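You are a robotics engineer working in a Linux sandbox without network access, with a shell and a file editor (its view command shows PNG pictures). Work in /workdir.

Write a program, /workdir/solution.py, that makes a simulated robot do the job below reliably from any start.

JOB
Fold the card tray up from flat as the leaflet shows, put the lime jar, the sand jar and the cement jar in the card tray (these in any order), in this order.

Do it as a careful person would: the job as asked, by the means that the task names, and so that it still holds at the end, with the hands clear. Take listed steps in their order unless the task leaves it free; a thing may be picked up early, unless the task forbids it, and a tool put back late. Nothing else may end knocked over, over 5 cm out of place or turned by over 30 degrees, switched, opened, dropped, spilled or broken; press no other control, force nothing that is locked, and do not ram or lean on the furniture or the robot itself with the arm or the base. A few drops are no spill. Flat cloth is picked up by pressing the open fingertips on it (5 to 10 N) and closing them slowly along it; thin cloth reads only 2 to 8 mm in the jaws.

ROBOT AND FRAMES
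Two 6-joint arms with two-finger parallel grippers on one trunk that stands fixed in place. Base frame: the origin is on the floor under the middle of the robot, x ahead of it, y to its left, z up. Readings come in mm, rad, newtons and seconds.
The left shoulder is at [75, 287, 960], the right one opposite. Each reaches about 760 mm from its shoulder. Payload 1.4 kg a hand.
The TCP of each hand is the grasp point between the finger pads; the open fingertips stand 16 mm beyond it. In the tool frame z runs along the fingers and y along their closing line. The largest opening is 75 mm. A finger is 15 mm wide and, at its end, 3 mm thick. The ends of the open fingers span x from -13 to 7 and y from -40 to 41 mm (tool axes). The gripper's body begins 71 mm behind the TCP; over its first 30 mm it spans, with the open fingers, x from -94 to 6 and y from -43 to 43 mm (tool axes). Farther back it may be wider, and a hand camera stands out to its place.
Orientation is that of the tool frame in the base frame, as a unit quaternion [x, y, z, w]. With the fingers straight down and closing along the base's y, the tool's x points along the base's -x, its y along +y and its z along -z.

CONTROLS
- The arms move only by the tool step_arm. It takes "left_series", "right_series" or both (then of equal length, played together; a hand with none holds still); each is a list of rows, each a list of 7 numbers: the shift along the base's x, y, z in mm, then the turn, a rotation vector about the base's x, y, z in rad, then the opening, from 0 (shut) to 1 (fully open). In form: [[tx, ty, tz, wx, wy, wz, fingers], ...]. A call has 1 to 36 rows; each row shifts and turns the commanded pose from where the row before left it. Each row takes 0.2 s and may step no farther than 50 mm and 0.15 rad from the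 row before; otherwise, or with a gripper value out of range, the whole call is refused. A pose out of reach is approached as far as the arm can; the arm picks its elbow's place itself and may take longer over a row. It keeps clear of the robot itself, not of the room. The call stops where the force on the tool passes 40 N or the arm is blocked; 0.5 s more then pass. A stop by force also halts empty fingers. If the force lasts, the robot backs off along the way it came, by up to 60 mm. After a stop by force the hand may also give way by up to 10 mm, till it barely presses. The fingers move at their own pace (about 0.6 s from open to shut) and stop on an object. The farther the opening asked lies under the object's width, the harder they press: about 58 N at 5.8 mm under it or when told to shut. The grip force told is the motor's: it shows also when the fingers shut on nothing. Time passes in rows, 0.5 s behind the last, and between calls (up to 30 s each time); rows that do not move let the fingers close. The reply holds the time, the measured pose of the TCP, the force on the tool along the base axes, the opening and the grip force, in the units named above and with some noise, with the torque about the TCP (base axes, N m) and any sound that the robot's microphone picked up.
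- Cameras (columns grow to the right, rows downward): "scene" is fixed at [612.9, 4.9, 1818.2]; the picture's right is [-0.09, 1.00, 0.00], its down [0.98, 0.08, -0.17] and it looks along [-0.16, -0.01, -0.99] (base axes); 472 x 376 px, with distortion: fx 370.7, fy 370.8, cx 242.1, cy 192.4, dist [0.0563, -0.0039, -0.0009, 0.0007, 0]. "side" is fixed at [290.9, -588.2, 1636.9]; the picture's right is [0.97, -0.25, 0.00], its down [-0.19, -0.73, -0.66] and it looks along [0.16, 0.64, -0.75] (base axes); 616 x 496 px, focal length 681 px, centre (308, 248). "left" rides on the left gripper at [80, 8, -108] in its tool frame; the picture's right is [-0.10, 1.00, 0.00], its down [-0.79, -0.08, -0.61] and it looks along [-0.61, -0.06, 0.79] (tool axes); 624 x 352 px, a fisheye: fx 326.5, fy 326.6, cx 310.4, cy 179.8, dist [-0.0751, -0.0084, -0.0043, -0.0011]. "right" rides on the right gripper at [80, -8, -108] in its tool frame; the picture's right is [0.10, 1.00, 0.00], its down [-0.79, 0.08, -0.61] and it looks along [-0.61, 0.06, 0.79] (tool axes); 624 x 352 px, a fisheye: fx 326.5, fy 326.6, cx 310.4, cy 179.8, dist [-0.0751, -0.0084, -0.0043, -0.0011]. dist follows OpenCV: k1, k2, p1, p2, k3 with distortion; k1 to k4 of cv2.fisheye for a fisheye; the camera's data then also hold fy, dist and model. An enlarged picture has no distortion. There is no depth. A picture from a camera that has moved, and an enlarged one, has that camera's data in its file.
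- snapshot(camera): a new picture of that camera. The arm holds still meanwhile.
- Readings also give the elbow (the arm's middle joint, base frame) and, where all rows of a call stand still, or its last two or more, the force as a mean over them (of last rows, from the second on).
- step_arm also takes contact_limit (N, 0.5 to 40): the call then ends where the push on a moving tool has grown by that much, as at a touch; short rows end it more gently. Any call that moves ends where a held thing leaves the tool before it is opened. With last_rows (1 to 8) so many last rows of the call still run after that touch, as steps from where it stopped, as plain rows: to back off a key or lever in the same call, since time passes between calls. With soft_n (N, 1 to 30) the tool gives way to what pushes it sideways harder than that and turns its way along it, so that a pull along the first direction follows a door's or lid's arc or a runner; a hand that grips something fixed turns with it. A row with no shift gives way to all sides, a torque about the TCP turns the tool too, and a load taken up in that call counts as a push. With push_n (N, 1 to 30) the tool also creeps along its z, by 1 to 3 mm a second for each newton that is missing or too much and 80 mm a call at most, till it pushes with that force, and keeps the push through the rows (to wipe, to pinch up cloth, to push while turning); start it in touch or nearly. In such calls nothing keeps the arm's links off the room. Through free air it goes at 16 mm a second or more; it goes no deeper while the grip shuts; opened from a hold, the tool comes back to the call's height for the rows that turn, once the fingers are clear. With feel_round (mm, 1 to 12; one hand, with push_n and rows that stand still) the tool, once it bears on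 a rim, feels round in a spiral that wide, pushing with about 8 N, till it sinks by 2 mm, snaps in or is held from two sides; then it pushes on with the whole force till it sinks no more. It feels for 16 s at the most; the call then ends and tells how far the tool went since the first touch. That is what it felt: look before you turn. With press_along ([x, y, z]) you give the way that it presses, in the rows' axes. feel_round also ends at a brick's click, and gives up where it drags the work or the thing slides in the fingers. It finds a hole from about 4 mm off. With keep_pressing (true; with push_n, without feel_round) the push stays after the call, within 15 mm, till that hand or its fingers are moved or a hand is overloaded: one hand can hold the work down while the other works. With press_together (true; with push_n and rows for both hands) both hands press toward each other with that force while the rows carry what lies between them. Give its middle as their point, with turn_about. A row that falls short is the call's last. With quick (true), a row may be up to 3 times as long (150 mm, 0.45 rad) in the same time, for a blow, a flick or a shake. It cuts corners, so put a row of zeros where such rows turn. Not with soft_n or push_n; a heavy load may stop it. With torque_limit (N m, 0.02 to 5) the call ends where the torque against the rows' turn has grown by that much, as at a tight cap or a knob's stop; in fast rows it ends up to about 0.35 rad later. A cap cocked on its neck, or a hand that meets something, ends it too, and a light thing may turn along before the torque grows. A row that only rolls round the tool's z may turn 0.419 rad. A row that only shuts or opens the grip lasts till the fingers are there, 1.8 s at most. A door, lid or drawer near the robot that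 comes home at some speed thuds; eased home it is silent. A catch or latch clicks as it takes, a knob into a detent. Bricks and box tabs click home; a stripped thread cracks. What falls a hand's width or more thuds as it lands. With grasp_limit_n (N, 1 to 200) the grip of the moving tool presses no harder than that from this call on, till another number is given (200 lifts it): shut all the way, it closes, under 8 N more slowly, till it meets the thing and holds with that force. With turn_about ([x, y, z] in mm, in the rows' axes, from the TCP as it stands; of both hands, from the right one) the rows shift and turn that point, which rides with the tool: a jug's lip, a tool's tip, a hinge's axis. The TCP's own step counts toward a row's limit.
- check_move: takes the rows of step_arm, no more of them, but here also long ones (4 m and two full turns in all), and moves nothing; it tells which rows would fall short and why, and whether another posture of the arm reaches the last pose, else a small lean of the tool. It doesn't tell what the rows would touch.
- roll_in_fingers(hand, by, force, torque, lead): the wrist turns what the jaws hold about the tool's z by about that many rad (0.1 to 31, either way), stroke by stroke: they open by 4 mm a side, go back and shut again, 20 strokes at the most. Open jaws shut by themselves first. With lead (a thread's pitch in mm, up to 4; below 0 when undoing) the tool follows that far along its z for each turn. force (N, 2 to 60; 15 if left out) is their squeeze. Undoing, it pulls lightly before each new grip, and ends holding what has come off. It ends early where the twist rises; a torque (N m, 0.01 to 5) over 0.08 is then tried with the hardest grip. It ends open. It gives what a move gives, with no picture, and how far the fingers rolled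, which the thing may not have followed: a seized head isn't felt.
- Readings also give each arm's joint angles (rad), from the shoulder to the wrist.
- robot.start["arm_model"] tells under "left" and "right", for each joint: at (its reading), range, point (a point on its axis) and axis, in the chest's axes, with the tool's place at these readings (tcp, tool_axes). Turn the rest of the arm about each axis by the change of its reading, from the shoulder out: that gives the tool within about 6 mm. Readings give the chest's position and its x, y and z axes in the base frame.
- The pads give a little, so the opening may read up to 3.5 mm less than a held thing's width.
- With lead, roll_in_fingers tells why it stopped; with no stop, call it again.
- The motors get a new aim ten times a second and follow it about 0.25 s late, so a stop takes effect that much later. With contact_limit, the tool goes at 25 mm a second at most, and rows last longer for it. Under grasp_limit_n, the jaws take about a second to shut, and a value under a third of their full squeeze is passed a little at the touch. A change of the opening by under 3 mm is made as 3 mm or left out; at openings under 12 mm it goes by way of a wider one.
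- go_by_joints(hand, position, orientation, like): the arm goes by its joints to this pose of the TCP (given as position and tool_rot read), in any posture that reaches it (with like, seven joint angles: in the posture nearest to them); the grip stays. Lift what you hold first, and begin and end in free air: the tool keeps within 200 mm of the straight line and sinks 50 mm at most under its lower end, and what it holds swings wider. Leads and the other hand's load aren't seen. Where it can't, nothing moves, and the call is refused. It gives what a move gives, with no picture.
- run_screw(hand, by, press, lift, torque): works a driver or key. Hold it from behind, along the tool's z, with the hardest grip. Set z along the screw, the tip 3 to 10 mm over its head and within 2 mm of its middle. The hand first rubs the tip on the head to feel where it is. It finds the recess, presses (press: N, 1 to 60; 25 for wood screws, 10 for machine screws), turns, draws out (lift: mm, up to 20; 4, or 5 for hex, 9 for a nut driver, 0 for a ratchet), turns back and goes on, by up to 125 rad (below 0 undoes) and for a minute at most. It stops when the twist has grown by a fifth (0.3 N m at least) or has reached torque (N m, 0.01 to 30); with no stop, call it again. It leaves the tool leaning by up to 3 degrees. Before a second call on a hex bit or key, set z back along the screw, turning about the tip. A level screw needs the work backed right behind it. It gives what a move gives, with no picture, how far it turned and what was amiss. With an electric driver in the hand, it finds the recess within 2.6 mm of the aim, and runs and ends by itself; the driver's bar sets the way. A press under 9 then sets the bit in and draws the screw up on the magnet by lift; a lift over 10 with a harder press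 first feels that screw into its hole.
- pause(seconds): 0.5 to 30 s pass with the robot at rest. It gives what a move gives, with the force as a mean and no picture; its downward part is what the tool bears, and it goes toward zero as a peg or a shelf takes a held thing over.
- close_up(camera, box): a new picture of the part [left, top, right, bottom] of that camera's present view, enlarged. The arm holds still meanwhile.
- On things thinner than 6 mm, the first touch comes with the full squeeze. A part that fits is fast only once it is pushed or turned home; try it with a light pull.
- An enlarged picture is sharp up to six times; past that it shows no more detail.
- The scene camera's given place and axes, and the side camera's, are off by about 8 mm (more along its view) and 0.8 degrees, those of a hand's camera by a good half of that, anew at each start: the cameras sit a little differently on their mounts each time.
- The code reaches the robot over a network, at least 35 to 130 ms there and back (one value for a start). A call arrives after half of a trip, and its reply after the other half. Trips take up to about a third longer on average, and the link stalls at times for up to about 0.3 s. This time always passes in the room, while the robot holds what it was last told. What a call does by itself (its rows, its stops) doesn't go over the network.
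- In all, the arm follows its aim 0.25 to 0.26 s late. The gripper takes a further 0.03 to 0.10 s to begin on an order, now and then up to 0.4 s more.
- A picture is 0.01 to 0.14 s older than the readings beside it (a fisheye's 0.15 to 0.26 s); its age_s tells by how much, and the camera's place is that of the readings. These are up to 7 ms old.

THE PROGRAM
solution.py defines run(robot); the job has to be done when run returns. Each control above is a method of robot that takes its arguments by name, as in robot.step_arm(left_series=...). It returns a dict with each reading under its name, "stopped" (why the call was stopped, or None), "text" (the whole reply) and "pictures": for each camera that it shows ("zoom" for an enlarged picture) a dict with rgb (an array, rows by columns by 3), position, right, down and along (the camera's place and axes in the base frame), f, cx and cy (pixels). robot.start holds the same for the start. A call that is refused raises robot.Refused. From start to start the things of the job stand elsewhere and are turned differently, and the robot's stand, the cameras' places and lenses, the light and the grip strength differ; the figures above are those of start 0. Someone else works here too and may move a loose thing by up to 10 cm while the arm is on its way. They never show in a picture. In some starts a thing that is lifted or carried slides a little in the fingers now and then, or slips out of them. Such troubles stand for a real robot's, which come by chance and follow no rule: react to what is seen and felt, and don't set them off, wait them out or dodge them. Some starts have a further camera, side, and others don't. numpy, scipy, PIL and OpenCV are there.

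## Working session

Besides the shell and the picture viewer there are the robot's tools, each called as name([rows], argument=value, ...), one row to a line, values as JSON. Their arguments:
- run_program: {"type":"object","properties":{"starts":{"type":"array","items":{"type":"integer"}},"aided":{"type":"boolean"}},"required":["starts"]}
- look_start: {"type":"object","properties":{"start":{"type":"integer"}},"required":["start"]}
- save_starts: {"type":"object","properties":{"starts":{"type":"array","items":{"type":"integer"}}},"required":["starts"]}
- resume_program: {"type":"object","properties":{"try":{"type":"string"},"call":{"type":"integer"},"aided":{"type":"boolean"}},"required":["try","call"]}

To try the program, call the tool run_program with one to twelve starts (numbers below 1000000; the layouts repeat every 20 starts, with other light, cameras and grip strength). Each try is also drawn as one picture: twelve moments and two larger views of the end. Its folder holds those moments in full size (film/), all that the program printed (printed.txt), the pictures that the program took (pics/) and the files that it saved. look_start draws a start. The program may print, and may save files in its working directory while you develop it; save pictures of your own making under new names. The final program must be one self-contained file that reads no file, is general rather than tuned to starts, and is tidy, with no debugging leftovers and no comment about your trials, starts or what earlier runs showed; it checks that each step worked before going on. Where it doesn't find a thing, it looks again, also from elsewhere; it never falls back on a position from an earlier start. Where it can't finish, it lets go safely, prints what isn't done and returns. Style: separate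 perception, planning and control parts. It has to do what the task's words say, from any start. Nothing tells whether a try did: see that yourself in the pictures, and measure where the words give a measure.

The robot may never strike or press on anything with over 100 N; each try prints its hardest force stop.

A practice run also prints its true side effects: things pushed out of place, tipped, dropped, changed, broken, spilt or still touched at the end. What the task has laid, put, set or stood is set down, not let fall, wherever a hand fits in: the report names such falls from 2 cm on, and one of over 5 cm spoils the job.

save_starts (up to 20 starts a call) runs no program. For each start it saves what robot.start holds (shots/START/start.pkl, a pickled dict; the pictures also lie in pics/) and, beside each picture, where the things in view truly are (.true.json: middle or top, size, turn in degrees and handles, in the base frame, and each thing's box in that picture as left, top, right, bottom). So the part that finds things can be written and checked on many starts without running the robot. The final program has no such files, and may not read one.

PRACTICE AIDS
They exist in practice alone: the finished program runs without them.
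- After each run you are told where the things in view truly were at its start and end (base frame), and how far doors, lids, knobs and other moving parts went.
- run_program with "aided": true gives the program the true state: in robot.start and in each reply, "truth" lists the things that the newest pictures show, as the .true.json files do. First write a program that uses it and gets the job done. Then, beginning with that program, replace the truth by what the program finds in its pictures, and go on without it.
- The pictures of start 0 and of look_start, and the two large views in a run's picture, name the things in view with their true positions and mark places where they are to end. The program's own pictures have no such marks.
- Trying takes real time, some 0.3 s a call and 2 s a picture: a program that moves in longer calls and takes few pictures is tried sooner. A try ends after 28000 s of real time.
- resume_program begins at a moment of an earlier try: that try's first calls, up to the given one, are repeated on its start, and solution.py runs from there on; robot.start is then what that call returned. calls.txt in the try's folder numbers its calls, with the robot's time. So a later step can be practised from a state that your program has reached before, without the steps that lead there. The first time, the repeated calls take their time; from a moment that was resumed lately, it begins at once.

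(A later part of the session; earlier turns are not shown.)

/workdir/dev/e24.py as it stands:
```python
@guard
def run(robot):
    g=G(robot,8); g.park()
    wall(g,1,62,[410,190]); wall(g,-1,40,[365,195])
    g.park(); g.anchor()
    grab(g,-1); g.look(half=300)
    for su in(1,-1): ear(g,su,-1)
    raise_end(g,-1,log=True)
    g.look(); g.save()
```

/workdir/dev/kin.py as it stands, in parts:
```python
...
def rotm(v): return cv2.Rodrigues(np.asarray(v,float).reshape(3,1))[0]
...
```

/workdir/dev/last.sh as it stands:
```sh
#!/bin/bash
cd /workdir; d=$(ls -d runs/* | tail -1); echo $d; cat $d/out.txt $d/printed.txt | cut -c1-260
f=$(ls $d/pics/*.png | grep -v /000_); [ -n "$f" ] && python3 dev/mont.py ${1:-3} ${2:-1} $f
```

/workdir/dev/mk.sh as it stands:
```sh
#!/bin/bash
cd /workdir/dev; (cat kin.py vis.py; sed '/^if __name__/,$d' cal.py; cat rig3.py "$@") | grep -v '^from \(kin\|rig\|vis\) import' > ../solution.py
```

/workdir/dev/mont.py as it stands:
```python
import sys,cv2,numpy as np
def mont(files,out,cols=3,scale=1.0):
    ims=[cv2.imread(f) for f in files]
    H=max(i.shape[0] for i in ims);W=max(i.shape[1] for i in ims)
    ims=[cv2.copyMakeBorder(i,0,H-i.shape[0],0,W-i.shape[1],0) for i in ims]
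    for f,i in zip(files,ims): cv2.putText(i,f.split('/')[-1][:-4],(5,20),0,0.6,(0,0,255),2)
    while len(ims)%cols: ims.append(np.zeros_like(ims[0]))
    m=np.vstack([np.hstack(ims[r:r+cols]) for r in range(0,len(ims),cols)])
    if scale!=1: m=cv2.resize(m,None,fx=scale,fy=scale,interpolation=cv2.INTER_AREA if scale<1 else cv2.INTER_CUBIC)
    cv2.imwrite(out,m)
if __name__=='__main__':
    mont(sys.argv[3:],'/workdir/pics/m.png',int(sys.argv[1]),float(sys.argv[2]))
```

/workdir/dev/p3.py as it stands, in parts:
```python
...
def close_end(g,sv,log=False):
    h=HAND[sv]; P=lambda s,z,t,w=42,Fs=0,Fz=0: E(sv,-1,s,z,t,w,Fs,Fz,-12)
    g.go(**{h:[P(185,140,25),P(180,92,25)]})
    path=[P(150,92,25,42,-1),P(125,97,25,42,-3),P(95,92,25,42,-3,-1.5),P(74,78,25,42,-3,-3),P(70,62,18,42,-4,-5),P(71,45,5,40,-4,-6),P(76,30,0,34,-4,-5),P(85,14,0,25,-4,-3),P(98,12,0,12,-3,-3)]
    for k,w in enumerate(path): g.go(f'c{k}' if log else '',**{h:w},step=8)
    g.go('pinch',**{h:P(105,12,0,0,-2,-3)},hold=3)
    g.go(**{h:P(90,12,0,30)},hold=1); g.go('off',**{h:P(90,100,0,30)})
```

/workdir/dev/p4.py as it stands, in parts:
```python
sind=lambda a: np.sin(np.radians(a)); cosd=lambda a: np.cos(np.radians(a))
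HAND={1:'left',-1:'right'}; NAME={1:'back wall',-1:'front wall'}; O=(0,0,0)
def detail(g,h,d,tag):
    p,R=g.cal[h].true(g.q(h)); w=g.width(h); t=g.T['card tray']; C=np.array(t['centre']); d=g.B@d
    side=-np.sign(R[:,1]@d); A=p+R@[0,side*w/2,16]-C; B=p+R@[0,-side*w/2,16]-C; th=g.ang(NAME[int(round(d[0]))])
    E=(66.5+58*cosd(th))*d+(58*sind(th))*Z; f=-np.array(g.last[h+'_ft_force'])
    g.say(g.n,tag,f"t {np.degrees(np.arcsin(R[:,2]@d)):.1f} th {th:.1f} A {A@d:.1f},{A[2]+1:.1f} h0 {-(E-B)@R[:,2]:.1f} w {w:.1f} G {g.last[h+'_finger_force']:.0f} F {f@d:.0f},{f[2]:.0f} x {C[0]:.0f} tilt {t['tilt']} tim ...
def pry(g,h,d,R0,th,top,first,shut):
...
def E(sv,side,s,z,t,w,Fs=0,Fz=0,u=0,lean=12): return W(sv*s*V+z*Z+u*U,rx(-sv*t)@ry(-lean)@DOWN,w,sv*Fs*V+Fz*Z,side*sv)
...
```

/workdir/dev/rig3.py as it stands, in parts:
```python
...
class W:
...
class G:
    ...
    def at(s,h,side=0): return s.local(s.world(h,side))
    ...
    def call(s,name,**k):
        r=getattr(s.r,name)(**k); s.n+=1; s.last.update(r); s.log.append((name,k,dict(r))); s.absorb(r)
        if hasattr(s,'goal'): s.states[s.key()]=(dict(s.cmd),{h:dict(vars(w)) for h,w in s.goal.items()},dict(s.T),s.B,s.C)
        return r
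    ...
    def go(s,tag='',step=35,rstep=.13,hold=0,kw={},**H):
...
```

```bash
cd /workdir; cat dev/p3.py; echo ------; cat dev/kin.py; echo -----; cat dev/vis.py; echo ----; cat dev/cal.py; echo ----; cat dev/dry.py
```

```text
HAND={1:'left',-1:'right'}
def holder(g,sv,v=-15,N=15,t=30): hold_on(g,HAND[-sv],(-20,sv*v),rx(sv*t)@DOWN,N)
def ear(g,su,sv,top=135,wait=10,r=42,l=30):
    h=HAND[sv]; th=g.ang('back wall' if su>0 else 'front wall'); R=rx(-sv*30)@rz(-sv*70)@DOWN
    H=np.array([su*(66.5+l*cosd(th)),sv*105,1.5+l*sind(th)]); n=np.array([-su*sind(th),0,cosd(th)]); e=sv*V
    def P(a,dz=0): return W(H+r*(cosd(a)*e+sind(a)*n)+9*(sind(a)*e-cosd(a)*n)+dz*Z,R)
    g.go(**{h:[P(-25,80),P(-25)]})
    g.go('ear',**{h:[P(a) for a in np.linspace(-15,top,16)]})
    g.call('pause',seconds=wait); g.rep('held',[h])
    g.go('off',**{h:[P(top-25),P(top-50,10),P(top-50,70)]})
def E(sv,side,s,z,t,w,Fs=0,Fz=0,u=0): return W(sv*s*V+z*Z+u*U,rx(-sv*t)@DOWN,w,sv*Fs*V+Fz*Z,side*sv)
def prelift(g,sv):
    h=HAND[sv]; pry(g,h,168*sv*V+3*Z,sv*V,DOWN,[(2,14,1),(15,13,1),(42,10,0)],11,15,63)
    g.go(**{h:g.aim(h).but(p=g.aim(h).p+35*Z)})
def raise_end(g,sv,t0=25,log=False):
    h=HAND[sv]; P=lambda s,z,t,Fs=0,Fz=0: E(sv,1,s,z,t,75,Fs,Fz,0)
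    g.go(**{h:[P(245,40,t0),P(245,18,t0)]})
    g.go(**{h:[P(245,4,t0),P(243,1,t0,0,-2)]},step=5)
    g.go('in',**{h:P(224,1,t0,-1.5,-2)},step=3,hold=1)
    path=[P(222,6,t0,-1.5,.5),P(216,22,t0,-1.5,.8),P(204,42,t0,-2,.8),P(182,65,25,-2,.6),P(156,84,25,-2.5),P(128,96,25,-3),P(95,92,25,-3,-1.5),P(72,78,25,-2,-3)]
    if log:
        for k,w in enumerate(path): g.go(f'p{k}',**{h:w},step=3 if k<3 else 5)
    else: g.go(**{h:path[:3]},step=3); g.go('up',**{h:path[3:]},step=5)
    g.call('pause',seconds=15); g.rep('held',[h])
    g.go('rel',**{h:[P(100,95,25),P(135,100,25),P(180,105,25),P(190,150,25)]},step=15)
def close_end(g,sv,log=False):
    h=HAND[sv]; P=lambda s,z,t,w=42,Fs=0,Fz=0: E(sv,-1,s,z,t,w,Fs,Fz,-12)
    g.go(**{h:[P(185,140,25),P(180,92,25)]})
    path=[P(150,92,25,42,-1),P(125,97,25,42,-3),P(95,92,25,42,-3,-1.5),P(74,78,25,42,-3,-3),P(70,62,18,42,-4,-5),P(71,45,5,40,-4,-6),P(76,30,0,34,-4,-5),P(85,14,0,25,-4,-3),P(98,12,0,12,-3,-3)]
    for k,w in enumerate(path): g.go(f'c{k}' if log else '',**{h:w},step=8)
    g.go('pinch',**{h:P(105,12,0,0,-2,-3)},hold=3)
    g.go(**{h:P(90,12,0,30)},hold=1); g.go('off',**{h:P(90,100,0,30)})
------
import numpy as np, cv2, time, pickle, json
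from scipy.spatial.transform import Rotation as Rot
from scipy.optimize import least_squares
np.set_printoptions(precision=1,suppress=True,linewidth=200)
def rotm(v): return cv2.Rodrigues(np.asarray(v,float).reshape(3,1))[0]
def rv(R): return Rot.from_matrix(R).as_rotvec()
def rz(d): return rotm([0,0,np.radians(d)])
def ry(d): return rotm([0,np.radians(d),0])
def rx(d): return rotm([np.radians(d),0,0])
DOWN=np.diag([-1.,1,-1])
def frame(z,x):
    z=np.array(z,float); z/=np.linalg.norm(z); x=np.array(x,float); x-=z*(x@z); x/=np.linalg.norm(x)
    return np.c_[x,np.cross(z,x),z]
JI=[0,1,3,4,5,6]
class Kin:
    def __init__(s,start,h):
        m=start['arm_model'][h]; C=np.array(start['chest axes'],float).T; o=np.array(start['chest position'],float)
        s.q0=np.array(m['at'])[JI]; s.lim=np.array(m['range'])[JI]
        s.pt=np.array(m['point'])[JI]@C.T+o; s.ax=np.array(m['axis'])[JI]@C.T; s.ax/=np.linalg.norm(s.ax,axis=1)[:,None]
        s.p0=C@m['tcp']+o; u,_,vt=np.linalg.svd(C@np.array(m['tool_axes']).T); s.R0=u@vt
    def chain(s,q):
        R=np.eye(3); t=np.zeros(3); P=[];A=[];L=[]
        for i in range(6):
            P.append(R@s.pt[i]+t); A.append(R@s.ax[i])
            Ri=rotm(s.ax[i]*(q[i]-s.q0[i])); t=t+R@(s.pt[i]-Ri@s.pt[i]); R=R@Ri; L.append((R,t))
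        return R@s.p0+t,R@s.R0,np.array(P),np.array(A),L
    def fk(s,q): return s.chain(q)[:2]
    def ik(s,p,R,q):
        q=np.array(q,float)
        for it in range(60):
            pp,RR,P,A,_=s.chain(q); e=np.r_[p-pp,200*cv2.Rodrigues(R@RR.T)[0].ravel()]
            if np.linalg.norm(e)<0.02: break
            J=np.r_[np.cross(A,pp-P).T,200*A.T]
            d=np.linalg.solve(J.T@J+25*np.eye(6),J.T@e); d*=min(1,0.4/np.abs(d).max())
            q=np.clip(q+d,s.lim[:,0],s.lim[:,1])
        return q,np.linalg.norm(e)
def project(c,P):
    d=(np.asarray(P,float)-c['position'])@np.array([c['right'],c['down'],c['along']]).T
    return proj_cam(c,d)
def proj_cam(c,d):
    if c.get('model')=='fisheye':
        r=np.hypot(d[...,0],d[...,1])+1e-9; t=np.arctan2(r,d[...,2]); k=c['dist']; t2=t*t
        s=t*(1+t2*(k[0]+t2*(k[1]+t2*(k[2]+t2*k[3]))))/r; x=d[...,0]*s; y=d[...,1]*s
    else:
        x=d[...,0]/d[...,2]; y=d[...,1]/d[...,2]
        if c.get('model')=='radial':
            k1,k2,p1,p2,k3=c['dist']; r2=x*x+y*y; s=1+r2*(k1+r2*(k2+r2*k3))
            x,y=x*s+2*p1*x*y+p2*(r2+2*x*x),y*s+p1*(r2+2*y*y)+2*p2*x*y
    return np.stack([c['cx']+c['f']*x,c['cy']+c.get('fy',c['f'])*y],-1)
-----
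from kin import *
TABLE=740.; THICK=3.
def outline():
    q=[(124.4,0),(124.4,105.9),(122.4,105.9),(120,143),(107,167.4),(74,167.4),None,(64,169),(60.8,229),(48,229),None,(22,229),(0,229)]
    segs=[]
    for a,b in zip(q,q[1:]):
        if a is None or b is None: continue
        a=np.array(a,float);b=np.array(b,float)
        if np.linalg.norm(a-b)<5: continue
        d=(b-a)/np.linalg.norm(b-a); n=np.array([d[1],-d[0]])
        for su in(1,-1):
            for sv in(1,-1): segs.append((a*[su,sv],b*[su,sv],n*[su,sv]))
    P=[];N=[]
    for a,b,n in segs:
        L=np.linalg.norm(a-b); k=max(2,int(L/5))
        for f in np.linspace(2/L,1-2/L,k): P.append(np.r_[a+f*(b-a),THICK]); N.append(np.r_[n,0])
    return np.array(P),np.array(N)
OUT_P,OUT_N=outline()
POLY=np.array([(124.4,0),(124.4,105.9),(120,143),(107,167.4),(64,167.4),(60.8,229),(0,229)])
POLY=np.r_[POLY,(POLY*[-1,1])[::-1]]; POLY=np.r_[POLY,(POLY*[1,-1])[::-1]]
def warmth(rgb):
    f=cv2.GaussianBlur(rgb.astype('f4'),(0,0),0.8)
    return (f[...,0]-f[...,2])/(f.sum(-1)+30), f.mean(-1)
def sample(im,uv): 
    return cv2.remap(im,uv[...,0].astype('f4'),uv[...,1].astype('f4'),cv2.INTER_LINEAR,borderMode=cv2.BORDER_CONSTANT,borderValue=np.nan)
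def cam_pose(c): return np.array(c['position'],float),np.array([c['right'],c['down'],c['along']]).T
def ortho(R):
    u,_,v=np.linalg.svd(R); return u@v
def fit_cam(c,p,R,reach=(30,16,8,4,3,3),show=None):
    """camera pose (p,R) in the blank's frame"""
    w,gr=warmth(c['rgb']); R=ortho(R)
    f=c['rgb'].astype('f4'); 
    for rad in reach:
        P=OUT_P.copy()
        side=((p-P)*OUT_N).sum(1)>0
        P[side,2]=0.0
        uv=proj_cam(c,(P-p)@R); tn=np.cross(OUT_N,[0,0,1.])
        t=proj_cam(c,(P+tn-p)@R)-uv; n=np.c_[t[:,1],-t[:,0]]; n/=np.linalg.norm(n,axis=1)[:,None]
        n*=np.sign((n*(proj_cam(c,(P+OUT_N-p)@R)-uv)).sum(1))[:,None]
        s=np.arange(-rad-4,rad+4.01,0.5); g=uv[:,None]+s[None,:,None]*n[:,None]
        W=sample(w,g); G=sample(gr,g)
        D=W[:,:-8]-W[:,8:]; ok=(G[:,8:]>0.75*G[:,:-8])&(G[:,:-8]>50)
        D=np.where(ok&np.isfinite(D),D,0)
        i=D.argmax(1); r=np.arange(len(P)); best=D[r,i]
        good=best>0.045
        off=np.zeros(len(P))
        for j in np.flatnonzero(good):
            lo=max(0,i[j]-1); seg=W[j,lo:i[j]+10]; d=np.maximum(0,seg[:-1]-seg[1:])**2; 
            if not np.isfinite(d).all(): good[j]=False; continue
            off[j]=s[lo]+0.25+0.5*(d@np.arange(len(d)))/d.sum()
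        Q=P[good]; tg=(uv+off[:,None]*n)[good]; ng=n[good]
        def res(x): return np.r_[((proj_cam(c,(Q-p-x[:3])@(rotm(x[3:]/200)@R))-tg)*ng).sum(1),x*0.01]
        o=least_squares(res,np.zeros(6),loss='cauchy',f_scale=max(0.5,rad/6))
        p=p+o.x[:3]; R=rotm(o.x[3:]/200)@R
    e=o.fun[:-6]; inl=np.abs(e)<1.2
    if show:
        im=cv2.resize(c['rgb'][...,::-1],None,fx=2,fy=2)
        for a,b in zip(tg,inl): cv2.circle(im,tuple(int(x) for x in (a+0.25)*2),1,(0,255,0) if b else (0,0,255),-1)
        cv2.imwrite(show,im)
    return p,R,dict(n=int(inl.sum()),tot=len(e),rms=float(np.sqrt((e[inl]**2).mean())),Q=Q[inl],tg=tg[inl],ng=ng[inl])
MOUNT={'left':(np.array([80,8,-108.]),ortho(np.array([[-0.097,0.995,0],[-0.787,-0.077,-0.612],[-0.609,-0.059,0.791]]).T)),
       'right':(np.array([80,-8,-108.]),ortho(np.array([[0.097,0.995,0],[-0.787,0.077,-0.612],[-0.609,0.059,0.791]]).T))}
def find_tips(pics,h):
    c=pics[0]; mp,mR=MOUNT[h]
    g=np.median([p['rgb'].astype('f4').max(-1) for p in pics],0).astype('f4')
    out=[]
    for sy in(-1,1):
        uv=proj_cam(c,(np.array([6,sy*39.3,15.5])-mp)@mR)
        x0,y0=int(uv[0])-40,int(uv[1])-40; S=8
        w=cv2.resize(g[y0:y0+90,x0:x0+80],None,fx=S,fy=S,interpolation=cv2.INTER_CUBIC)
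        lo,hi=np.percentile(w,8),np.percentile(w,65)
        n,lab,stt,_=cv2.connectedComponentsWithStats((w<(lo+hi)/2).astype('u1'))
        m=lab==1+stt[1:,4].argmax()
        ys,xs=np.nonzero(m); top=ys.min()
        lo=np.median(w[m&(np.arange(len(w))[:,None]<top+12*S)])
        sel=ys<top+2.5*S
        out.append([x0+(xs[sel].mean()+.5)/S-.5,y0+(top+.0)/S-.5])
    return np.array(out)
def unproject(c,uv):
    uv=np.asarray(uv,float); x=(uv[...,0]-c['cx'])/c['f']; y=(uv[...,1]-c['cy'])/c.get('fy',c['f'])
    if c.get('model')=='fisheye':
        r=np.hypot(x,y)+1e-9; t=r.copy(); k=c['dist']
        for _ in range(12): t2=t*t; t=r/(1+t2*(k[0]+t2*(k[1]+t2*(k[2]+t2*k[3]))))
        return np.stack([x/r*np.sin(t),y/r*np.sin(t),np.cos(t)],-1)
    d=np.stack([x,y,np.ones_like(x)],-1)
    if c.get('model')=='radial':
        for _ in range(8): d[...,:2]+=(uv-proj_cam(c,d))/c['f']
    return d/np.linalg.norm(d,axis=-1,keepdims=True)
def tips_mid(c,h,uv,sep=78.6):
    mp,mR=MOUNT[h]; d=unproject(c,uv)@mR.T
    s=np.linalg.lstsq(np.c_[-d[0],d[1]],[0,sep,0],rcond=None)[0]
    return mp+(s[0]*d[0]+s[1]*d[1])/2
----
from vis import *
MASS=np.array([0,1.4,0.98,0.47,0.4,0.75])
def gravity(k,q):
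    p,R,P,A,L=k.chain(q)
    com=np.array([P[1],(P[1]+P[2])/2,(P[2]+P[3])/2,(P[3]+P[4])/2,(P[4]+P[5])/2,p+R@[-40,0,-100]])
    out=np.zeros(6)
    for i in range(1,6):
        m=(MASS[i:,None]*(com[i:]-P[i])).sum(0); out[i]=-9.81e-3*(A[i,0]*m[1]-A[i,1]*m[0])
    return out
X0=np.r_[np.zeros(12),0,0.0,0.3,0.5,0.3,0.1,np.zeros(6),np.zeros(6)]
SG=np.r_[[2]*6,[5]*3,[0.4]*3,0.01,0.05,0.1,0.2,0.3,0.1,[12]*3,[1.0]*3,[0.15]*6]
class Cal:
    def __init__(s,k,h,x=None): s.k=k; s.h=h; s.x=X0.copy() if x is None else x
    def true(s,q,x=None,d=0,G=None):
        x=s.x if x is None else x; k=s.k
        if G is None: G=gravity(k,q)
        p,R=k.fk(q+np.radians(x[:6]+x[12:18]*G+x[24:30]*d))
        Rb=rotm(np.radians(x[21:24])); return Rb@(p-k.pt[0])+k.pt[0]+x[18:21],Rb@R
    def mount(s,x=None):
        x=s.x if x is None else x; mp,mR=MOUNT[s.h]; return mp+x[6:9],rotm(np.radians(x[9:12]))@mR
    def solve(s,p,R,q):
        pn,Rn=p.copy(),R.copy()
        for _ in range(4):
            q,e=s.k.ik(pn,Rn,q); pt,Rt=s.true(q); pq,Rq=s.k.fk(q)
            pn=pq+p-pt; Rn=R@Rt.T@Rq
        return pn,Rn,q,e
    def fit(s,views,tips):
        G=[gravity(s.k,v['q']) for v in views]; c=views[0]['c']
        TP=np.array([[6,-39.3,15.5],[6,39.3,15.5]])
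        def res(x):
            mp,mR=s.mount(x); out=[]
            for v,g in zip(views,G):
                p,R=s.true(v['q'],x,v['d'],g)
                out.append(((proj_cam(c,(v['Q']-p-R@mp)@(R@mR))-v['tg'])*v['ng']).sum(1)*0.7)
            return np.r_[np.concatenate(out),(proj_cam(c,(TP-mp)@mR)-tips).ravel()/0.15,(x-X0)/SG]
        o=least_squares(res,s.x); s.x=o.x
        return np.sqrt((o.fun[:-34]**2).mean())/0.7,o.fun[-34:-30]*0.15
if __name__=='__main__':
  import sys
  np.set_printoptions(precision=2)
  for run in sys.argv[1:]:
    st,B,C,data=pickle.load(open(f'../runs/{run}/cal.pkl','rb')); X={}
    for h in('left','right'):
        k=Kin(st,h); D=[d for d in data if d[0]==h]
        Q=[np.array(d[2][h+'_joint angles'])[JI] for d in D]
        DQ=[np.sign(b-a) for a,b in zip([Q[0]]+Q[:-1],Q)]
        V=[dict(q=q,d=dq,c=d[1],Q=d[5]['Q'][::3]@B.T+C,tg=d[5]['tg'][::3],ng=d[5]['ng'][::3]) for q,dq,d in zip(Q,DQ,D)]
        cal=Cal(k,h); print(run,h,cal.fit(V,find_tips([d[1] for d in D],h)),cal.x); X[h]=cal.x
    pickle.dump(X,open(f'x_{run[4:]}.pkl','wb'))
----
import sys,os,pickle,json,glob,numpy as np
sys.path.insert(0,'/workdir'); os.chdir('/tmp')
import solution as S
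class Fake:
    class Refused(Exception): pass
    def __init__(s,i):
        s.start=pickle.load(open(f'/workdir/shots/{i}/start.pkl','rb')); T={}
        for f in glob.glob(f'/workdir/shots/{i}/pics/*.true.json'):
            for t in json.load(open(f))['things']: T[t['name']]=t
        s.start['truth']=list(T.values())
        for a in sys.argv[2:]:
            if '_start' in a:
                run,_,n=a.partition(':'); st,log=pickle.load(open(f'/workdir/runs/{run}/log.pkl','rb'))
                t=float(open(f'/workdir/runs/{run}/calls.txt').read().strip().split('\n')[int(n)-1 if n else -1].split()[1])
                for e in log:
                    if e[2].get('t',0)>t+.06: break
                    for x in e[2].get('truth',[]): T[x['name']]=x
                    s.start.update({k:v for k,v in e[2].items() if k not in('pictures','truth')})
                s.start['truth']=list(T.values())
        s.st=dict(s.start); s.k={h:S.Kin(s.start,h) for h in('left','right')}
        s.q={h:np.array(s.start[h+'_joint angles'])[S.JI] for h in s.k}
    def step_arm(s,**k):
        for h in s.k:
            for row in k.get(h+'_series',[]):
                p=np.array(s.st[h+'_position'])+row[:3]; R=S.rotm(row[3:6])@S.Rot.from_quat(s.st[h+'_tool_rot']).as_matrix()
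                s.q[h],e=s.k[h].ik(p,R,s.q[h]); s.st[h+'_position']=p; s.st[h+'_tool_rot']=S.Rot.from_matrix(R).as_quat()
                s.st[h+'_joint angles']=np.insert(s.q[h],2,0); s.st[h+'_width']=75*row[6]
        return dict(s.st)
    def __getattr__(s,n): return lambda **k: dict(s.st)
S.G.save=lambda s:None
S.run(Fake(int(sys.argv[1])))
L=open('/tmp/out.txt').read().split('\n')
print('\n'.join(l[:200] for l in L if 'short' in l or 'v' in sys.argv))
```

```bash
cd /workdir; cat dev/p2.py; echo ------; cat dev/aik.py; ls runs; cat runs/038*/out.txt | cut -c1-200
```

```text
sind=lambda a: np.sin(np.radians(a)); cosd=lambda a: np.cos(np.radians(a))
def hold_on(g,h,p,R,N=12):
    p=np.array([*p,3.])
    g.go(**{h:[W(p+[0,0,130],R),W(p+[0,0,25],R)]})
    g.go('hold',**{h:[W(p+[0,0,4],R),W(p,R,0,[0,0,-N])]},step=5)
def hold_off(g,h):
    a=g.aim(h); g.go(**{h:[a.but(F=(0,0,0)),a.but(F=(0,0,0),p=a.p+[0,0,130])]})
def pry(g,h,A,d,R0,plan,lim,wait=0,wexp=66,first=True,t0=-2.5):
    """one-hand lift with the inner finger at A, outward d; plan = (tilt, down, inward)"""
    ax=np.cross(d,Z); side=-np.sign(R0[:,1]@d); Rt=lambda t: rotm(ax*np.radians(t))@R0
    def P(z,t,F,X=0,w=75): return W(A+z*Z,Rt(t),w,-F*Z-X*d,side)
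    N,X=plan[0][1:]; top=plan[-1][0]
    if first: g.go(**{h:[P(110,t0,0),P(22,t0,0)]})
    g.go(**{h:[P(4,t0,0),P(0,t0,2),P(0,t0,N)]},step=5)
    g.go(**{h:[P(0,t0,N,0,w) for w in np.r_[np.arange(72,wexp,-3),wexp]]},kw=dict(grasp_limit_n=lim))
    g.squeeze=True
    g.call('step_arm',**{h+'_series':[[0]*6+[w/75] for w in np.r_[np.arange(wexp-3,max(wexp-30,0),-3),0,0]]},grasp_limit_n=lim); g.rep('close',[h])
    w0=g.width(h)
    if w0>25: g.go('lift',**{h:[P(0,t0,N,X,w0)]+[P(0,t,n,x,w0) for t,n,x in plan]},rstep=.04,hold=1)
    if wait and g.width(h)>25: g.call('pause',seconds=wait)
    g.squeeze=False
    if g.width(h)<25: return None
    g.go(**{h:P(0,top,6,0,w0)},kw=dict(grasp_limit_n=lim)) if 0 else 0
    g.go(**{h:P(0,top,5)},hold=1,kw=dict(grasp_limit_n=200)); g.go(**{h:P(0,t0,3)})
    a=g.at(h,side).p; A=A+d*((a-A)@d); g.go('rel',**{h:P(9,t0,0)})
    return A
def wall(g,sg,v,h='left'):
    d=sg*U; ax=np.cross(d,Z); R0=rz(-90)@DOWN; A=58*d+v*V+3*Z
    C=(([(2,20,5),(20,19,4)],12,10,66),([(2,17,4),(15,16,3),(40,11,0)],12,20,63),([(2,15,3),(15,14,2),(42,11,0)],12,30,57),([(0,18,2),(20,14,0)],30,0,30))
    for k,c in enumerate(C):
        A=pry(g,h,A,d,R0,*c,first=k==0)
        if A is None: break
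        g.anchor(); A=58*d+v*V+3*Z
    g.anchor(); a=g.aim(h); m=g.at(h); hinge=a.p+d*((m.p-a.p)@d)-1.5*Z; t=np.degrees(np.arcsin(m.R[:,2]@d))
    Rt=lambda t: rotm(ax*np.radians(t))@R0
    def Q(t,w=0,F=3): return W(hinge+Rt(t)@[0,0,-7],Rt(t),w,-F*Z)
    g.go('pinch',**{h:Q(t)},hold=4,kw=dict(grasp_limit_n=40))
    if g.width(h)<1: g.save(); raise SystemExit
    return Q
def overfold(g,Q,h='left',top=44,to=None):
    g.go('over',**{h:Q(top)})
    g.call('pause',seconds=30)
    g.go('back',**{h:Q(-6)})
    a=g.aim(h).but(F=(0,0,0))
    if to is not None:
        a=a.but(p=a.p+g.B.T@(np.r_[to,740]-g.C)+2*Z); g.go('moved',**{h:a},step=12)
    a=a.but(w=30); g.go(**{h:a},hold=2,kw=dict(grasp_limit_n=200)); g.go('off',**{h:a.but(p=a.p+100*Z)}); g.anchor()
------
from kin import *
LIM=np.array([[-148,173],[-88,118],[20,175],[-88,88],[2,178],[-118,118.]])
def aik(h,tip,R):
    W=np.array(tip,float)+R@[-44,0,-182.4]-[60,300 if h=='left' else -300,960]
    a=np.arctan2(W[1],W[0]); Ra=rz(-np.degrees(a))@R; z=Ra[:,2]
    d=np.array([z[0],z[2]]); d/=np.linalg.norm(d)
    J=np.array([np.hypot(W[0],W[1])-20,W[2]])-74*d
    L1,L2=264,252.3; D=np.linalg.norm(J)
    if D>L1+L2: return np.full(6,999.)
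    pit=np.arctan2(d[0],-d[1])
    e=np.arccos((D*D-L1*L1-L2*L2)/(2*L1*L2))
    q2=np.arctan2(J[0],J[1])-np.arctan2(L2*np.sin(e),L1+L2*np.cos(e))
    q3=e+np.arctan2(60,245)
    q4=np.pi*1.0-q2-q3-pit
    Rb=ry(np.degrees(pit))@Ra
    s=np.arcsin(Rb[1,2]); Rc=rx(-np.degrees(s))@Rb
    q6=np.arctan2(-Rc[1,0],-Rc[0,0])
    return np.degrees([-a,q2,q3,q4,np.pi/2+s,q6])
def margin(h,tip,R):
    q=aik(h,tip,R); return np.minimum(q-LIM[:,0],LIM[:,1]-q).min()
if __name__=='__main__':
    st=pickle.load(open('../shots/8/start.pkl','rb')); k=Kin(st,'left')
    for q in ([20,40,100,30,70,50],[-10,60,70,50,120,-80]):
        p,R=k.fk(np.radians(q)); print(q,aik('left',p+R@[0,0,16],R))
    for name,sg in(('front',-1),('back',1)):
      for h in('left','right'):
        print(name,h)
        for y in(80,130,180,230):
            row=[]
            for x in(280,315,350,385,420,465):
                best=(0,)
                for v in(-70,0,70):
                  for roll in(90,-90):
                    for t in(-30,-15,0,15,30,45):
                        top=-1
                        for o in range(0,61,5):
                            if margin(h,[x+sg*66,y+v,748],ry(-sg*o)@rx(t)@rz(roll)@DOWN)<3: break
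                            top=o
                        if top>best[0] or (top==best[0]>0 and abs(t)<abs(best[3])): best=(top,v,roll,t)
                row.append(f'{str(best):22s}')
            print(y,*row)
002_start0
003_start0
004_start0
005_start0
005_start8
006_start0
007_start8
008_start8
009_start8
010_start8
011_start8
012_start8
013_start8
014_start8
015_start8
016_start8
017_start8
018_start19
019_start8
020_start8
021_start8
022_start8
023_start8
024_start8
025_start8
026_start8
027_start8
028_start8
029_start8
030_start8
031_start8
032_start8
033_start8
034_start8
035_start8
036_start8
037_start8
038_start8
039_start8
040_start8
6 close t -2.2 th 0.1 A 68.3,-2.2 h0 5.5 w 54.8 G 14 F -2,-21 x 368 tilt 0 time 22.4
7    lift t 10.8 th 14.0 A 62.2,-1.9 h0 5.3 w 54.8 G 14 F -5,-20 x 367 tilt 0 time 24.6
8    lift t 20.7 th 24.0 A 60.9,-2.3 h0 4.5 w 54.8 G 13 F -7,-20 x 367 tilt 0 time 26.4
9    lift t 28.6 th 31.8 A 61.8,-1.3 h0 3.0 w 54.5 G 12 F -4,-15 x 367 tilt 0 time 28.0
13 rel  l [67,1,9] d[-2,1,-3] F[-3,1,2] w75/0 | tray [0, 0, 2] yaw 0 tilt 0 B=12
16 close t -2.1 th 11.7 A 67.5,-4.3 h0 19.1 w 54.9 G 8 F -2,-20 x 369 tilt 2 time 52.2
17    lift t 10.8 th 23.4 A 60.6,-2.1 h0 14.7 w 54.7 G 13 F -5,-22 x 369 tilt 0 time 54.4
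18    lift t 25.5 th 38.5 A 60.0,-1.6 h0 12.7 w 53.9 G 10 F -4,-17 x 369 tilt 0 time 56.8
19    lift t 36.9 th 49.5 A 63.2,0.9 h0 10.8 w 53.6 G 9 F -2,-12 x 369 tilt 0 time 58.8
23 rel  l [66,1,8] d[-3,1,-4] F[1,0,2] w75/0 | tray [3, 0, 2] yaw 0 tilt 0 B=24
26 close t -2.5 th 24.1 A 66.1,-1.7 h0 28.7 w 51.6 G 10 F -4,-20 x 369 tilt 0 time 82.4
27    lift t 10.2 th 38.8 A 60.4,-1.9 h0 29.6 w 50.3 G 11 F -5,-22 x 368 tilt 0 time 84.5
28    lift t 25.1 th 54.4 A 59.3,-2.1 h0 28.2 w 49.6 G 7 F -4,-18 x 368 tilt 0 time 86.9
29    lift t 36.8 th 65.9 A 63.8,0.9 h0 26.7 w 48.7 G 10 F -1,-14 x 368 tilt 0 time 88.9
33 rel  l [64,1,10] d[-2,1,-2] F[1,1,1] w75/0 | tray [0, 1, 2] yaw 0 tilt 0 B=35
36 close t -6.5 th 81.8 A 66.3,-1.3 h0 60.2 w 2.4 G 30 F -0,-23 x 372 tilt 0 time 105.5
38 loose  l [65,0,2] d[-2,0,-1] F[-2,1,-3] w12/3 | tray [-7, 1, 1] yaw 0 tilt 0 B=73
39 up  l [62,2,7] d[-5,2,-5] F[2,0,1] w13/2 | tray [-10, 2, 4] yaw 0 tilt 2 F=2 B=70
40 pinch  l [62,1,10] d[-5,1,-2] F[1,0,0] w2/50 | tray [-5, 2, 5] yaw 0 tilt 3 F=2 B=81
41 over  l [56,0,14] d[-1,0,7] F[4,-1,-26] w4/50 | tray [-9, 5, 7] yaw 0 tilt 5 F=5 B=139 rbe=-8 lbe=-8
42 held  l [55,0,14] d[-1,0,7] F[5,-2,-25] w4/50 | tray [-8, 5, 8] yaw 0 tilt 5 F=5 B=140 rbe=-10 lbe=-10
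43 back  l [66,0,14] d[-2,0,2] F[6,-2,-1] w2/50 | tray [-1, 0, 7] yaw 0 tilt 3 B=82
44 moved  l [103,9,16] d[-2,0,2] F[4,-1,0] w2/50 | tray [36, 9, 8] yaw 0 tilt 3 B=81
46 off  l [103,10,111] d[-2,1,-3] F[2,0,2] w40/0 | tray [37, 9, 1] yaw 0 tilt 0 B=81
50 close t -0.6 th 0.0 A 89.3,3.7 h0 -2.3 w 0.0 G 0 F 1,-1 x 400 tilt 0 time 144.1
```

View /workdir/start0/pics/000_side.png

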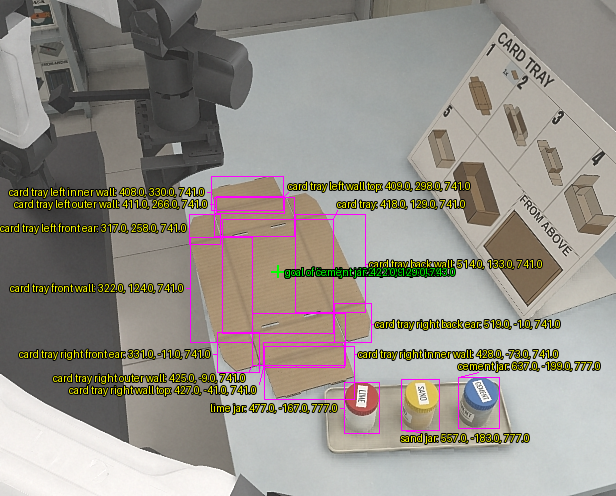

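```bash
cd /workdir/dev; python3 - <<'E'
s=open('p4.py').read()
a=s.index('def pry'); b=s.index('def wall')
new='''def pry(g,h,d,R0,th,top,first,shut,t0=-3.5):
    ax=np.cross(d,Z); side=-np.sign(R0[:,1]@d); Rt=lambda t: rotm(ax*np.radians(t))@R0
    we=58*cosd(th)-1.5*sind(th)-2; w0=66; A=(67.5 if th<20 else 66)*d+3*Z
    def P(t,F,X=0,w=w0,z=0): return W(A+z*Z,Rt(t),w,-F*Z-X*d,side)
    N=lambda t: np.interp(t,[20,30,40],[21,15,11]); X=lambda t: np.interp(t,[20,40],[2,0])
    if first: g.go(**{h:[P(t0,0,z=110),P(t0,0,z=20)]})
    g.go(**{h:[P(t0,0,z=4),P(t0,2),P(t0,N(0))]},step=5); detail(g,h,d,'press')
    if shut:
        g.go(**{h:[P(t0,N(0),0,w) for w in np.arange(w0-3,we-4,-3)]},kw=dict(grasp_limit_n=30)); w=g.goal[h].w
        g.call('step_arm',**{h+'_series':[[0,0,0,0,0,0,x/75] for x in np.r_[w-4,w-8,0,0]]},grasp_limit_n=30); detail(g,h,d,'shut'); g.goal[h].w=0
        return False
    w=we-(4 if th<5 else 7)
    g.go(**{h:[P(t0,N(0),0,x) for x in np.linspace(w0,w,5)[1:]]},hold=3,kw=dict(grasp_limit_n=10 if th<5 else 12)); detail(g,h,d,'close')
    for ts in np.array_split(np.r_[2:top:5,top],2):
        g.go(**{h:[P(t,N(t),X(t),w) for t in ts]},rstep=.04); detail(g,h,d,'   lift')
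    g.call('pause',seconds=2)
    g.go(**{h:P(top,5,0,70)},hold=1,kw=dict(grasp_limit_n=200)); g.go(**{h:P(-3,3,0,70)})
    a=g.at(h,side).p; A=A+d*((a-A)@d); g.go('rel',**{h:P(t0,0,0,w0,9)})
    return True
'''
s=s[:a]+new+s[b:]
s+='''def close_end(g,sv,log=False):
    h=HAND[sv]; P=lambda s,z,t,w=42,Fs=0,Fz=0: E(sv,-1,s,z,t,w,Fs,Fz,-4)
    g.go(**{h:[P(185,140,25),P(180,92,25)]})
    path=[P(150,92,25,42,-1),P(125,97,25,42,-3),P(95,92,25,42,-3,-1.5),P(74,78,25,42,-3,-3),P(70,62,18,42,-4,-5),P(71,45,5,40,-4,-6),P(76,30,0,34,-4,-5),P(85,14,0,25,-4,-3),P(98,12,0,12,-3,-3)]
    for k,w in enumerate(path): g.go(f'c{k}' if log else '',**{h:w},step=8)
    g.go('pinch',**{h:P(105,12,0,0,-2,-3)},hold=3)
    g.go(**{h:P(90,12,0,30)},hold=1); g.go('off',**{h:P(90,100,0,30)})
'''
open('p5.py','w').write(s)
E
bash mk.sh p5.py e24.py; cd ..; python3 dev/dry.py 8
```

```text
(no output)
```

run_program(starts=[8], aided=true)

```text
start 8: the program ran to its end; ended at 101 s after 46 calls; force stops 0; side effects: keep box back is still touched; picture: runs/041_start8/film.png
truly, at the start (base frame, mm): card tray middle [365.0, 180.0, 741.0], turned -90.0 degrees; lime jar middle [323.0, -140.0, 777.0], turned -90.0 degrees; card tray inside top [369.0, 180.0, 743.0], turned -90.0 degrees; sand jar middle [405.0, -140.0, 777.0], turned -90.0 degrees; cement jar middle [487.0, -140.0, 777.0], turned -90.0 degrees; jar tray middle [405.0, -140.0, 745.0], turned -90.0 degrees; card tray front wall middle [269.0, 180.0, 741.0], turned to 0.0 degrees (shut 90.0, open 0.0); card tray right inner wall middle [365.0, -22.0, 741.0], turned to 0.0 degrees (shut 90.0, open 0.0); card tray right front ear middle [271.0, 45.0, 741.0], turned to 0.0 degrees (shut 90.0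, open 0.0); card tray right wall top middle [365.0, 10.0, 741.0], turned to 0.0 degrees (shut 90.0, open 0.0); card tray right outer wall middle [365.0, 42.0, 741.0], turned to 0.0 degrees (shut 90.0, open 0.0); card tray back wall middle [461.0, 180.0, 741.0], turned to 0.0 degrees (shut 90.0, open 0.0); card tray left front ear middle [271.0, 315.0, 741.0], turned to 0.0 degrees (shut 90.0, open 0.0); card tray left outer wall middle [365.0, 318.0, 741.0], turned to 0.0 degrees (shut 90.0, open 0.0); card tray right back ear middle [459.0, 45.0, 741.0], turned to 0.0 degrees (shut 90.0, open 0.0); card tray left wall top middle [365.0, 350.0, 741.0], turned to 0.0 degrees (shut 90.0, open 0.0)
truly, at the end (base frame, mm): card tray middle [378.0, 182.0, 741.0], turned -90.0 degrees; lime jar middle [323.0, -140.0, 777.0], turned -90.0 degrees; card tray inside top [382.0, 182.0, 743.0], turned -90.0 degrees; sand jar middle [405.0, -140.0, 777.0], turned -90.0 degrees; cement jar middle [487.0, -140.0, 777.0], turned -90.0 degrees; card tray back wall middle [466.0, 182.0, 761.0], turned to 40.8 degrees (shut 90.0, open 0.0); card tray left back ear middle [465.0, 317.0, 760.0], turned to 0.2 degrees (shut 90.0, open 0.0); card tray right back ear middle [466.0, 47.0, 760.0], turned to 0.0 degrees (shut 90.0, open 0.0); card tray left outer wall middle [377.0, 319.0, 742.0], turned to 0.4 degrees (shut 90.0, open 0.0); card tray right outer wall middle [378.0, 44.0, 742.0], turned to 0.4 degrees (shut 90.0, open 0.0); card tray front wall middle [282.0, 181.0, 742.0], turned to 0.1 degrees (shut 90.0, open 0.0); card tray left wall top middle [377.0, 351.0, 742.0], turned to -0.0 degrees (shut 90.0, open 0.0); card tray right wall top middle [378.0, 12.0, 742.0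], turned to -0.0 degrees (shut 90.0, open 0.0); card tray left inner wall middle [377.0, 383.0, 742.0], turned to -0.0 degrees (shut 90.0, open 0.0); card tray right inner wall middle [378.0, -20.0, 742.0], turned to -0.0 degrees (shut 90.0, open 0.0); card tray left front ear middle [283.0, 316.0, 742.0], turned to 0.0 degrees (shut 90.0, open 0.0)
truly, parts that move: card tray front wall turns from 90 (shut) to 0 (open) degrees: 0 at the start, 0 to 0.1 on the way, 0.1 at the end; card tray right inner wall turns from 90 (shut) to 0 (open) degrees: 0 at the start, 0 to 0 on the way, -0 at the end; card tray right front ear turns from 90 (shut) to 0 (open) degrees: 0 at the start, 0 to 0 on the way, 0 at the end; card tray right wall top turns from 90 (shut) to 0 (open) degrees: 0 at the start, 0 to 0 on the way, -0 at the end; card tray right outer wall turns from 90 (shut) to 0 (open) degrees: 0 at the start, 0 to 1 on the way, 0.4 at the end; card tray back wall turns from 90 (shut) to 0 (open) degrees: 0 at the start, 0 to 65.9 on the way, 40.8 at the end; card tray left front ear turns from 90 (shut) to 0 (open) degrees: 0 at the start, 0 to 0 on the way, 0 at the end; card tray left outer wall turns from 90 (shut) to 0 (open) degrees: 0 at the start, 0 to 0.9 on the way, 0.4 at the end
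```

```bash
cd /workdir; bash dev/last.sh 2 1
```

```text
runs/041_start8
4 press t -2.7 th 0.0 A 69.4,-0.8 h0 4.3 w 65.5 G 0 F 1,-22 x 365 tilt 0 time 9.3
5 close t -2.3 th 0.1 A 70.5,-3.0 h0 6.2 w 52.9 G 6 F -3,-22 x 367 tilt 0 time 11.3
6    lift t 16.2 th 0.2 A 63.4,-3.6 h0 -12.4 w 50.7 G 0 F -6,-19 x 367 tilt 0 time 14.3
7    lift t 29.4 th 0.2 A 63.8,-2.1 h0 -26.9 w 50.7 G 0 F -4,-15 x 367 tilt 0 time 16.5
11 rel  l [68,1,9] d[-1,1,-3] F[0,-1,1] w66/0 | tray [1, 0, 2] yaw 0 tilt 0 
12 press t -2.9 th 0.2 A 68.8,-1.9 h0 5.9 w 64.9 G 0 F 3,-22 x 366 tilt 0 time 26.7
13 close t -2.1 th 0.0 A 72.4,-2.2 h0 5.1 w 52.2 G 7 F -1,-21 x 367 tilt 0 time 29.2
14    lift t 16.2 th 0.1 A 64.6,-3.7 h0 -12.1 w 51.9 G 0 F -4,-21 x 367 tilt 0 time 32.7
15    lift t 29.7 th 0.1 A 66.5,-1.8 h0 -26.2 w 51.9 G 0 F -1,-16 x 367 tilt 0 time 34.9
19 rel  l [71,1,13] d[-1,1,1] F[4,-1,0] w67/0 | tray [1, 0, 1] yaw 0 tilt 0 
20 press t -2.7 th 0.0 A 68.9,-0.7 h0 4.3 w 66.5 G 0 F 4,-22 x 367 tilt 0 time 44.5
21 close t -2.3 th 0.1 A 69.3,-2.1 h0 5.4 w 54.7 G 19 F -2,-22 x 369 tilt 0 time 46.5
22    lift t 15.8 th 19.3 A 61.3,-2.8 h0 5.8 w 54.7 G 10 F -6,-22 x 368 tilt 0 time 49.5
23    lift t 29.0 th 32.1 A 61.4,-1.4 h0 2.7 w 54.5 G 10 F -4,-16 x 368 tilt 0 time 51.7
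27 rel  l [63,1,8] d[-4,1,-4] F[1,0,2] w66/0 | tray [-2, 0, 1] yaw 0 tilt 0 B=12
28 press t -2.8 th 12.1 A 67.5,-0.8 h0 16.7 w 65.8 G 0 F 3,-22 x 365 tilt 0 time 61.4
29 close t -1.8 th 11.1 A 67.8,-6.0 h0 19.9 w 54.8 G 14 F -3,-21 x 369 tilt 4 time 63.4
30    lift t 21.3 th 32.0 A 60.1,-2.6 h0 11.8 w 54.7 G 13 F -5,-21 x 368 tilt 0 time 67.0
31    lift t 37.9 th 48.4 A 63.7,0.8 h0 9.1 w 53.8 G 8 F -2,-15 x 368 tilt 0 time 69.6
35 rel  l [68,1,11] d[-2,1,-1] F[2,0,1] w67/0 | tray [4, 0, 1] yaw 0 tilt 0 B=23
36 press t -2.7 th 22.7 A 67.3,-0.7 h0 26.5 w 66.8 G 0 F 2,-22 x 369 tilt 0 time 79.0
37 close t -1.8 th 23.2 A 65.8,-2.0 h0 27.5 w 52.5 G 14 F -4,-21 x 374 tilt 0 time 81.0
38    lift t 21.4 th 49.4 A 58.8,-2.8 h0 28.0 w 50.3 G 10 F -6,-20 x 374 tilt 0 time 84.7
39    lift t 37.8 th 65.9 A 62.5,1.1 h0 24.8 w 49.0 G 12 F -2,-12 x 374 tilt 0 time 87.8
43 rel  l [73,-1,15] d[3,-1,3] F[-2,2,1] w66/0 | tray [4, 0, 1] yaw 0 tilt 0 B=34
44 press t -2.8 th 34.5 A 67.8,-0.3 h0 36.5 w 65.3 G 0 F 1,-23 x 373 tilt 0 time 98.0
45   l [72,0,3] d[6,0,0] F[-1,0,-1] w41/2 | tray [5, 2, 1] yaw 0 tilt 0 B=41
STOP stopped in row 8 (left hand): the held thing left the tool; the commanded pose is now the measured one []
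```

```bash
cd /workdir/dev; python3 - <<'E'
s=open('p5.py').read()
a=s.index('def pry'); b=s.index('def wall')
new='''def pry(g,h,d,R0,th,top,first,shut,t0=-3.5):
    ax=np.cross(d,Z); side=-np.sign(R0[:,1]@d); Rt=lambda t: rotm(ax*np.radians(t))@R0
    we=np.interp(th,[0,12,24,35,45],[54.7,54.7,52,47,41]); w0=70; u0=62.5
    def P(t,F,X=0,w=w0,z=0,u=67.5): return W(u*d+(3+z)*Z,Rt(t),w,-F*Z-X*d,side)
    N=lambda t: np.interp(t,[20,30,40],[21,15,11]); X=lambda t: np.interp(t,[20,40],[2,0])
    if first: g.go(**{h:[P(t0,0,z=110,u=u0),P(t0,0,z=20,u=u0)]})
    g.go(**{h:[P(t0,0,z=4,u=u0),P(t0,2,u=u0),P(t0,N(0),u=u0)]},step=5); detail(g,h,d,'press')
    if shut:
        g.go(**{h:[P(t0,N(0),0,w,u=u0) for w in np.arange(w0-4,we+6,-4)]},kw=dict(grasp_limit_n=30)); w=g.goal[h].w
        g.call('step_arm',**{h+'_series':[[0,0,0,0,0,0,x/75] for x in np.r_[np.arange(w-4,30,-4),0,0]]},grasp_limit_n=30); detail(g,h,d,'shut'); g.goal[h].w=0
        return False
    w=we-5
    g.go(**{h:[P(t0,N(0),0,x,u=u) for x,u in zip(np.linspace(w0,w,7)[1:],(u0,u0,u0+1,u0+3,67.5,67.5))]},hold=3,kw=dict(grasp_limit_n=15)); detail(g,h,d,'close')
    for ts in np.array_split(np.r_[2:top:5,top],2):
        g.go(**{h:[P(t,N(t),X(t),w) for t in ts]},rstep=.04); detail(g,h,d,'   lift')
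    g.call('pause',seconds=2)
    g.go(**{h:P(top,5,0,70)},hold=1,kw=dict(grasp_limit_n=200)); g.go(**{h:P(-3,3,0,70)})
    g.go('rel',**{h:P(t0,0,0,w0,9,g.at(h,side).p@d)})
    return True
'''
s=s[:a]+new+s[b:]
open('p5.py','w').write(s)
E
bash mk.sh p5.py e24.py; cd ..; python3 dev/dry.py 8
```

```text
(no output)
```

run_program(starts=[8], aided=true)

```text
start 8: the program ran to its end; ended at 161 s after 72 calls; force stops 0; side effects: keep box is still touched; keep box front is still touched; picture: runs/042_start8/film.png
truly, at the start (base frame, mm): card tray middle [365.0, 180.0, 741.0], turned -90.0 degrees; lime jar middle [323.0, -140.0, 777.0], turned -90.0 degrees; card tray inside top [369.0, 180.0, 743.0], turned -90.0 degrees; sand jar middle [405.0, -140.0, 777.0], turned -90.0 degrees; cement jar middle [487.0, -140.0, 777.0], turned -90.0 degrees; jar tray middle [405.0, -140.0, 745.0], turned -90.0 degrees; card tray front wall middle [269.0, 180.0, 741.0], turned to 0.0 degrees (shut 90.0, open 0.0); card tray right inner wall middle [365.0, -22.0, 741.0], turned to 0.0 degrees (shut 90.0, open 0.0); card tray right front ear middle [271.0, 45.0, 741.0], turned to 0.0 degrees (shut 90.0, open 0.0); card tray right wall top middle [365.0, 10.0, 741.0], turned to 0.0 degrees (shut 90.0, open 0.0); card tray right outer wall middle [365.0, 42.0, 741.0], turned to 0.0 degrees (shut 90.0, open 0.0); card tray back wall middle [461.0, 180.0, 741.0], turned to 0.0 degrees (shut 90.0, open 0.0); card tray left front ear middle [271.0, 315.0, 741.0], turned to 0.0 degrees (shut 90.0, open 0.0); card tray left outer wall middle [365.0, 318.0, 741.0], turned to 0.0 degrees (shut 90.0, open 0.0); card tray right back ear middle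 [459.0, 45.0, 741.0], turned to 0.0 degrees (shut 90.0, open 0.0); card tray left wall top middle [365.0, 350.0, 741.0], turned to 0.0 degrees (shut 90.0, open 0.0)
truly, at the end (base frame, mm): card tray middle [401.0, 188.0, 742.0], turned -90.0 degrees; lime jar middle [323.0, -140.0, 777.0], turned -90.0 degrees; card tray inside top [405.0, 188.0, 743.0], turned -90.0 degrees; sand jar middle [405.0, -140.0, 777.0], turned -90.0 degrees; cement jar middle [487.0, -140.0, 777.0], turned -90.0 degrees; card tray front wall middle [315.0, 188.0, 763.0], turned to 47.7 degrees (shut 90.0, open 0.0); card tray left front ear middle [317.0, 323.0, 762.0], turned to 0.3 degrees (shut 90.0, open 0.0); card tray right front ear middle [315.0, 54.0, 762.0], turned to 0.1 degrees (shut 90.0, open 0.0); card tray back wall middle [474.0, 187.0, 770.0], turned to 78.5 degrees (shut 90.0, open 0.0); card tray left outer wall middle [402.0, 325.0, 742.0], turned to 0.7 degrees (shut 90.0, open 0.0); card tray right outer wall middle [400.0, 50.0, 742.0], turned to 0.2 degrees (shut 90.0, open 0.0); card tray left wall top middle [402.0, 357.0, 742.0], turned to -0.0 degrees (shut 90.0, open 0.0); card tray right wall top middle [400.0, 18.0, 742.0], turned to -0.1 degrees (shut 90.0, open 0.0); card tray left back ear middle [475.0, 322.0, 769.0], turned to -1.3 degrees (shut 90.0, open 0.0); card tray right back ear middle [473.0, 52.0, 769.0], turned to -1.2 degrees (shut 90.0, open 0.0); card tray left inner wall middle [403.0, 389.0, 743.0], turned to -0.0 degrees (shut 90.0, open 0.0)
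truly, parts that move: card tray front wall turns from 90 (shut) to 0 (open) degrees: 0 at the start, 0 to 62.1 on the way, 47.7 at the end; card tray right inner wall turns from 90 (shut) to 0 (open) degrees: 0 at the start, 0 to 0 on the way, -0 at the end; card tray right front ear turns from 90 (shut) to 0 (open) degrees: 0 at the start, 0 to 0.1 on the way, 0.1 at the end; card tray right wall top turns from 90 (shut) to 0 (open) degrees: 0 at the start, -0.1 to 0 on the way, -0.1 at the end; card tray right outer wall turns from 90 (shut) to 0 (open) degrees: 0 at the start, 0 to 1.2 on the way, 0.2 at the end; card tray back wall turns from 90 (shut) to 0 (open) degrees: 0 at the start, 0 to 138.5 on the way, 78.5 at the end; card tray left front ear turns from 90 (shut) to 0 (open) degrees: 0 at the start, 0 to 0.4 on the way, 0.3 at the end; card tray left outer wall turns from 90 (shut) to 0 (open) degrees: 0 at the start, 0 to 1 on the way, 0.7 at the end
```

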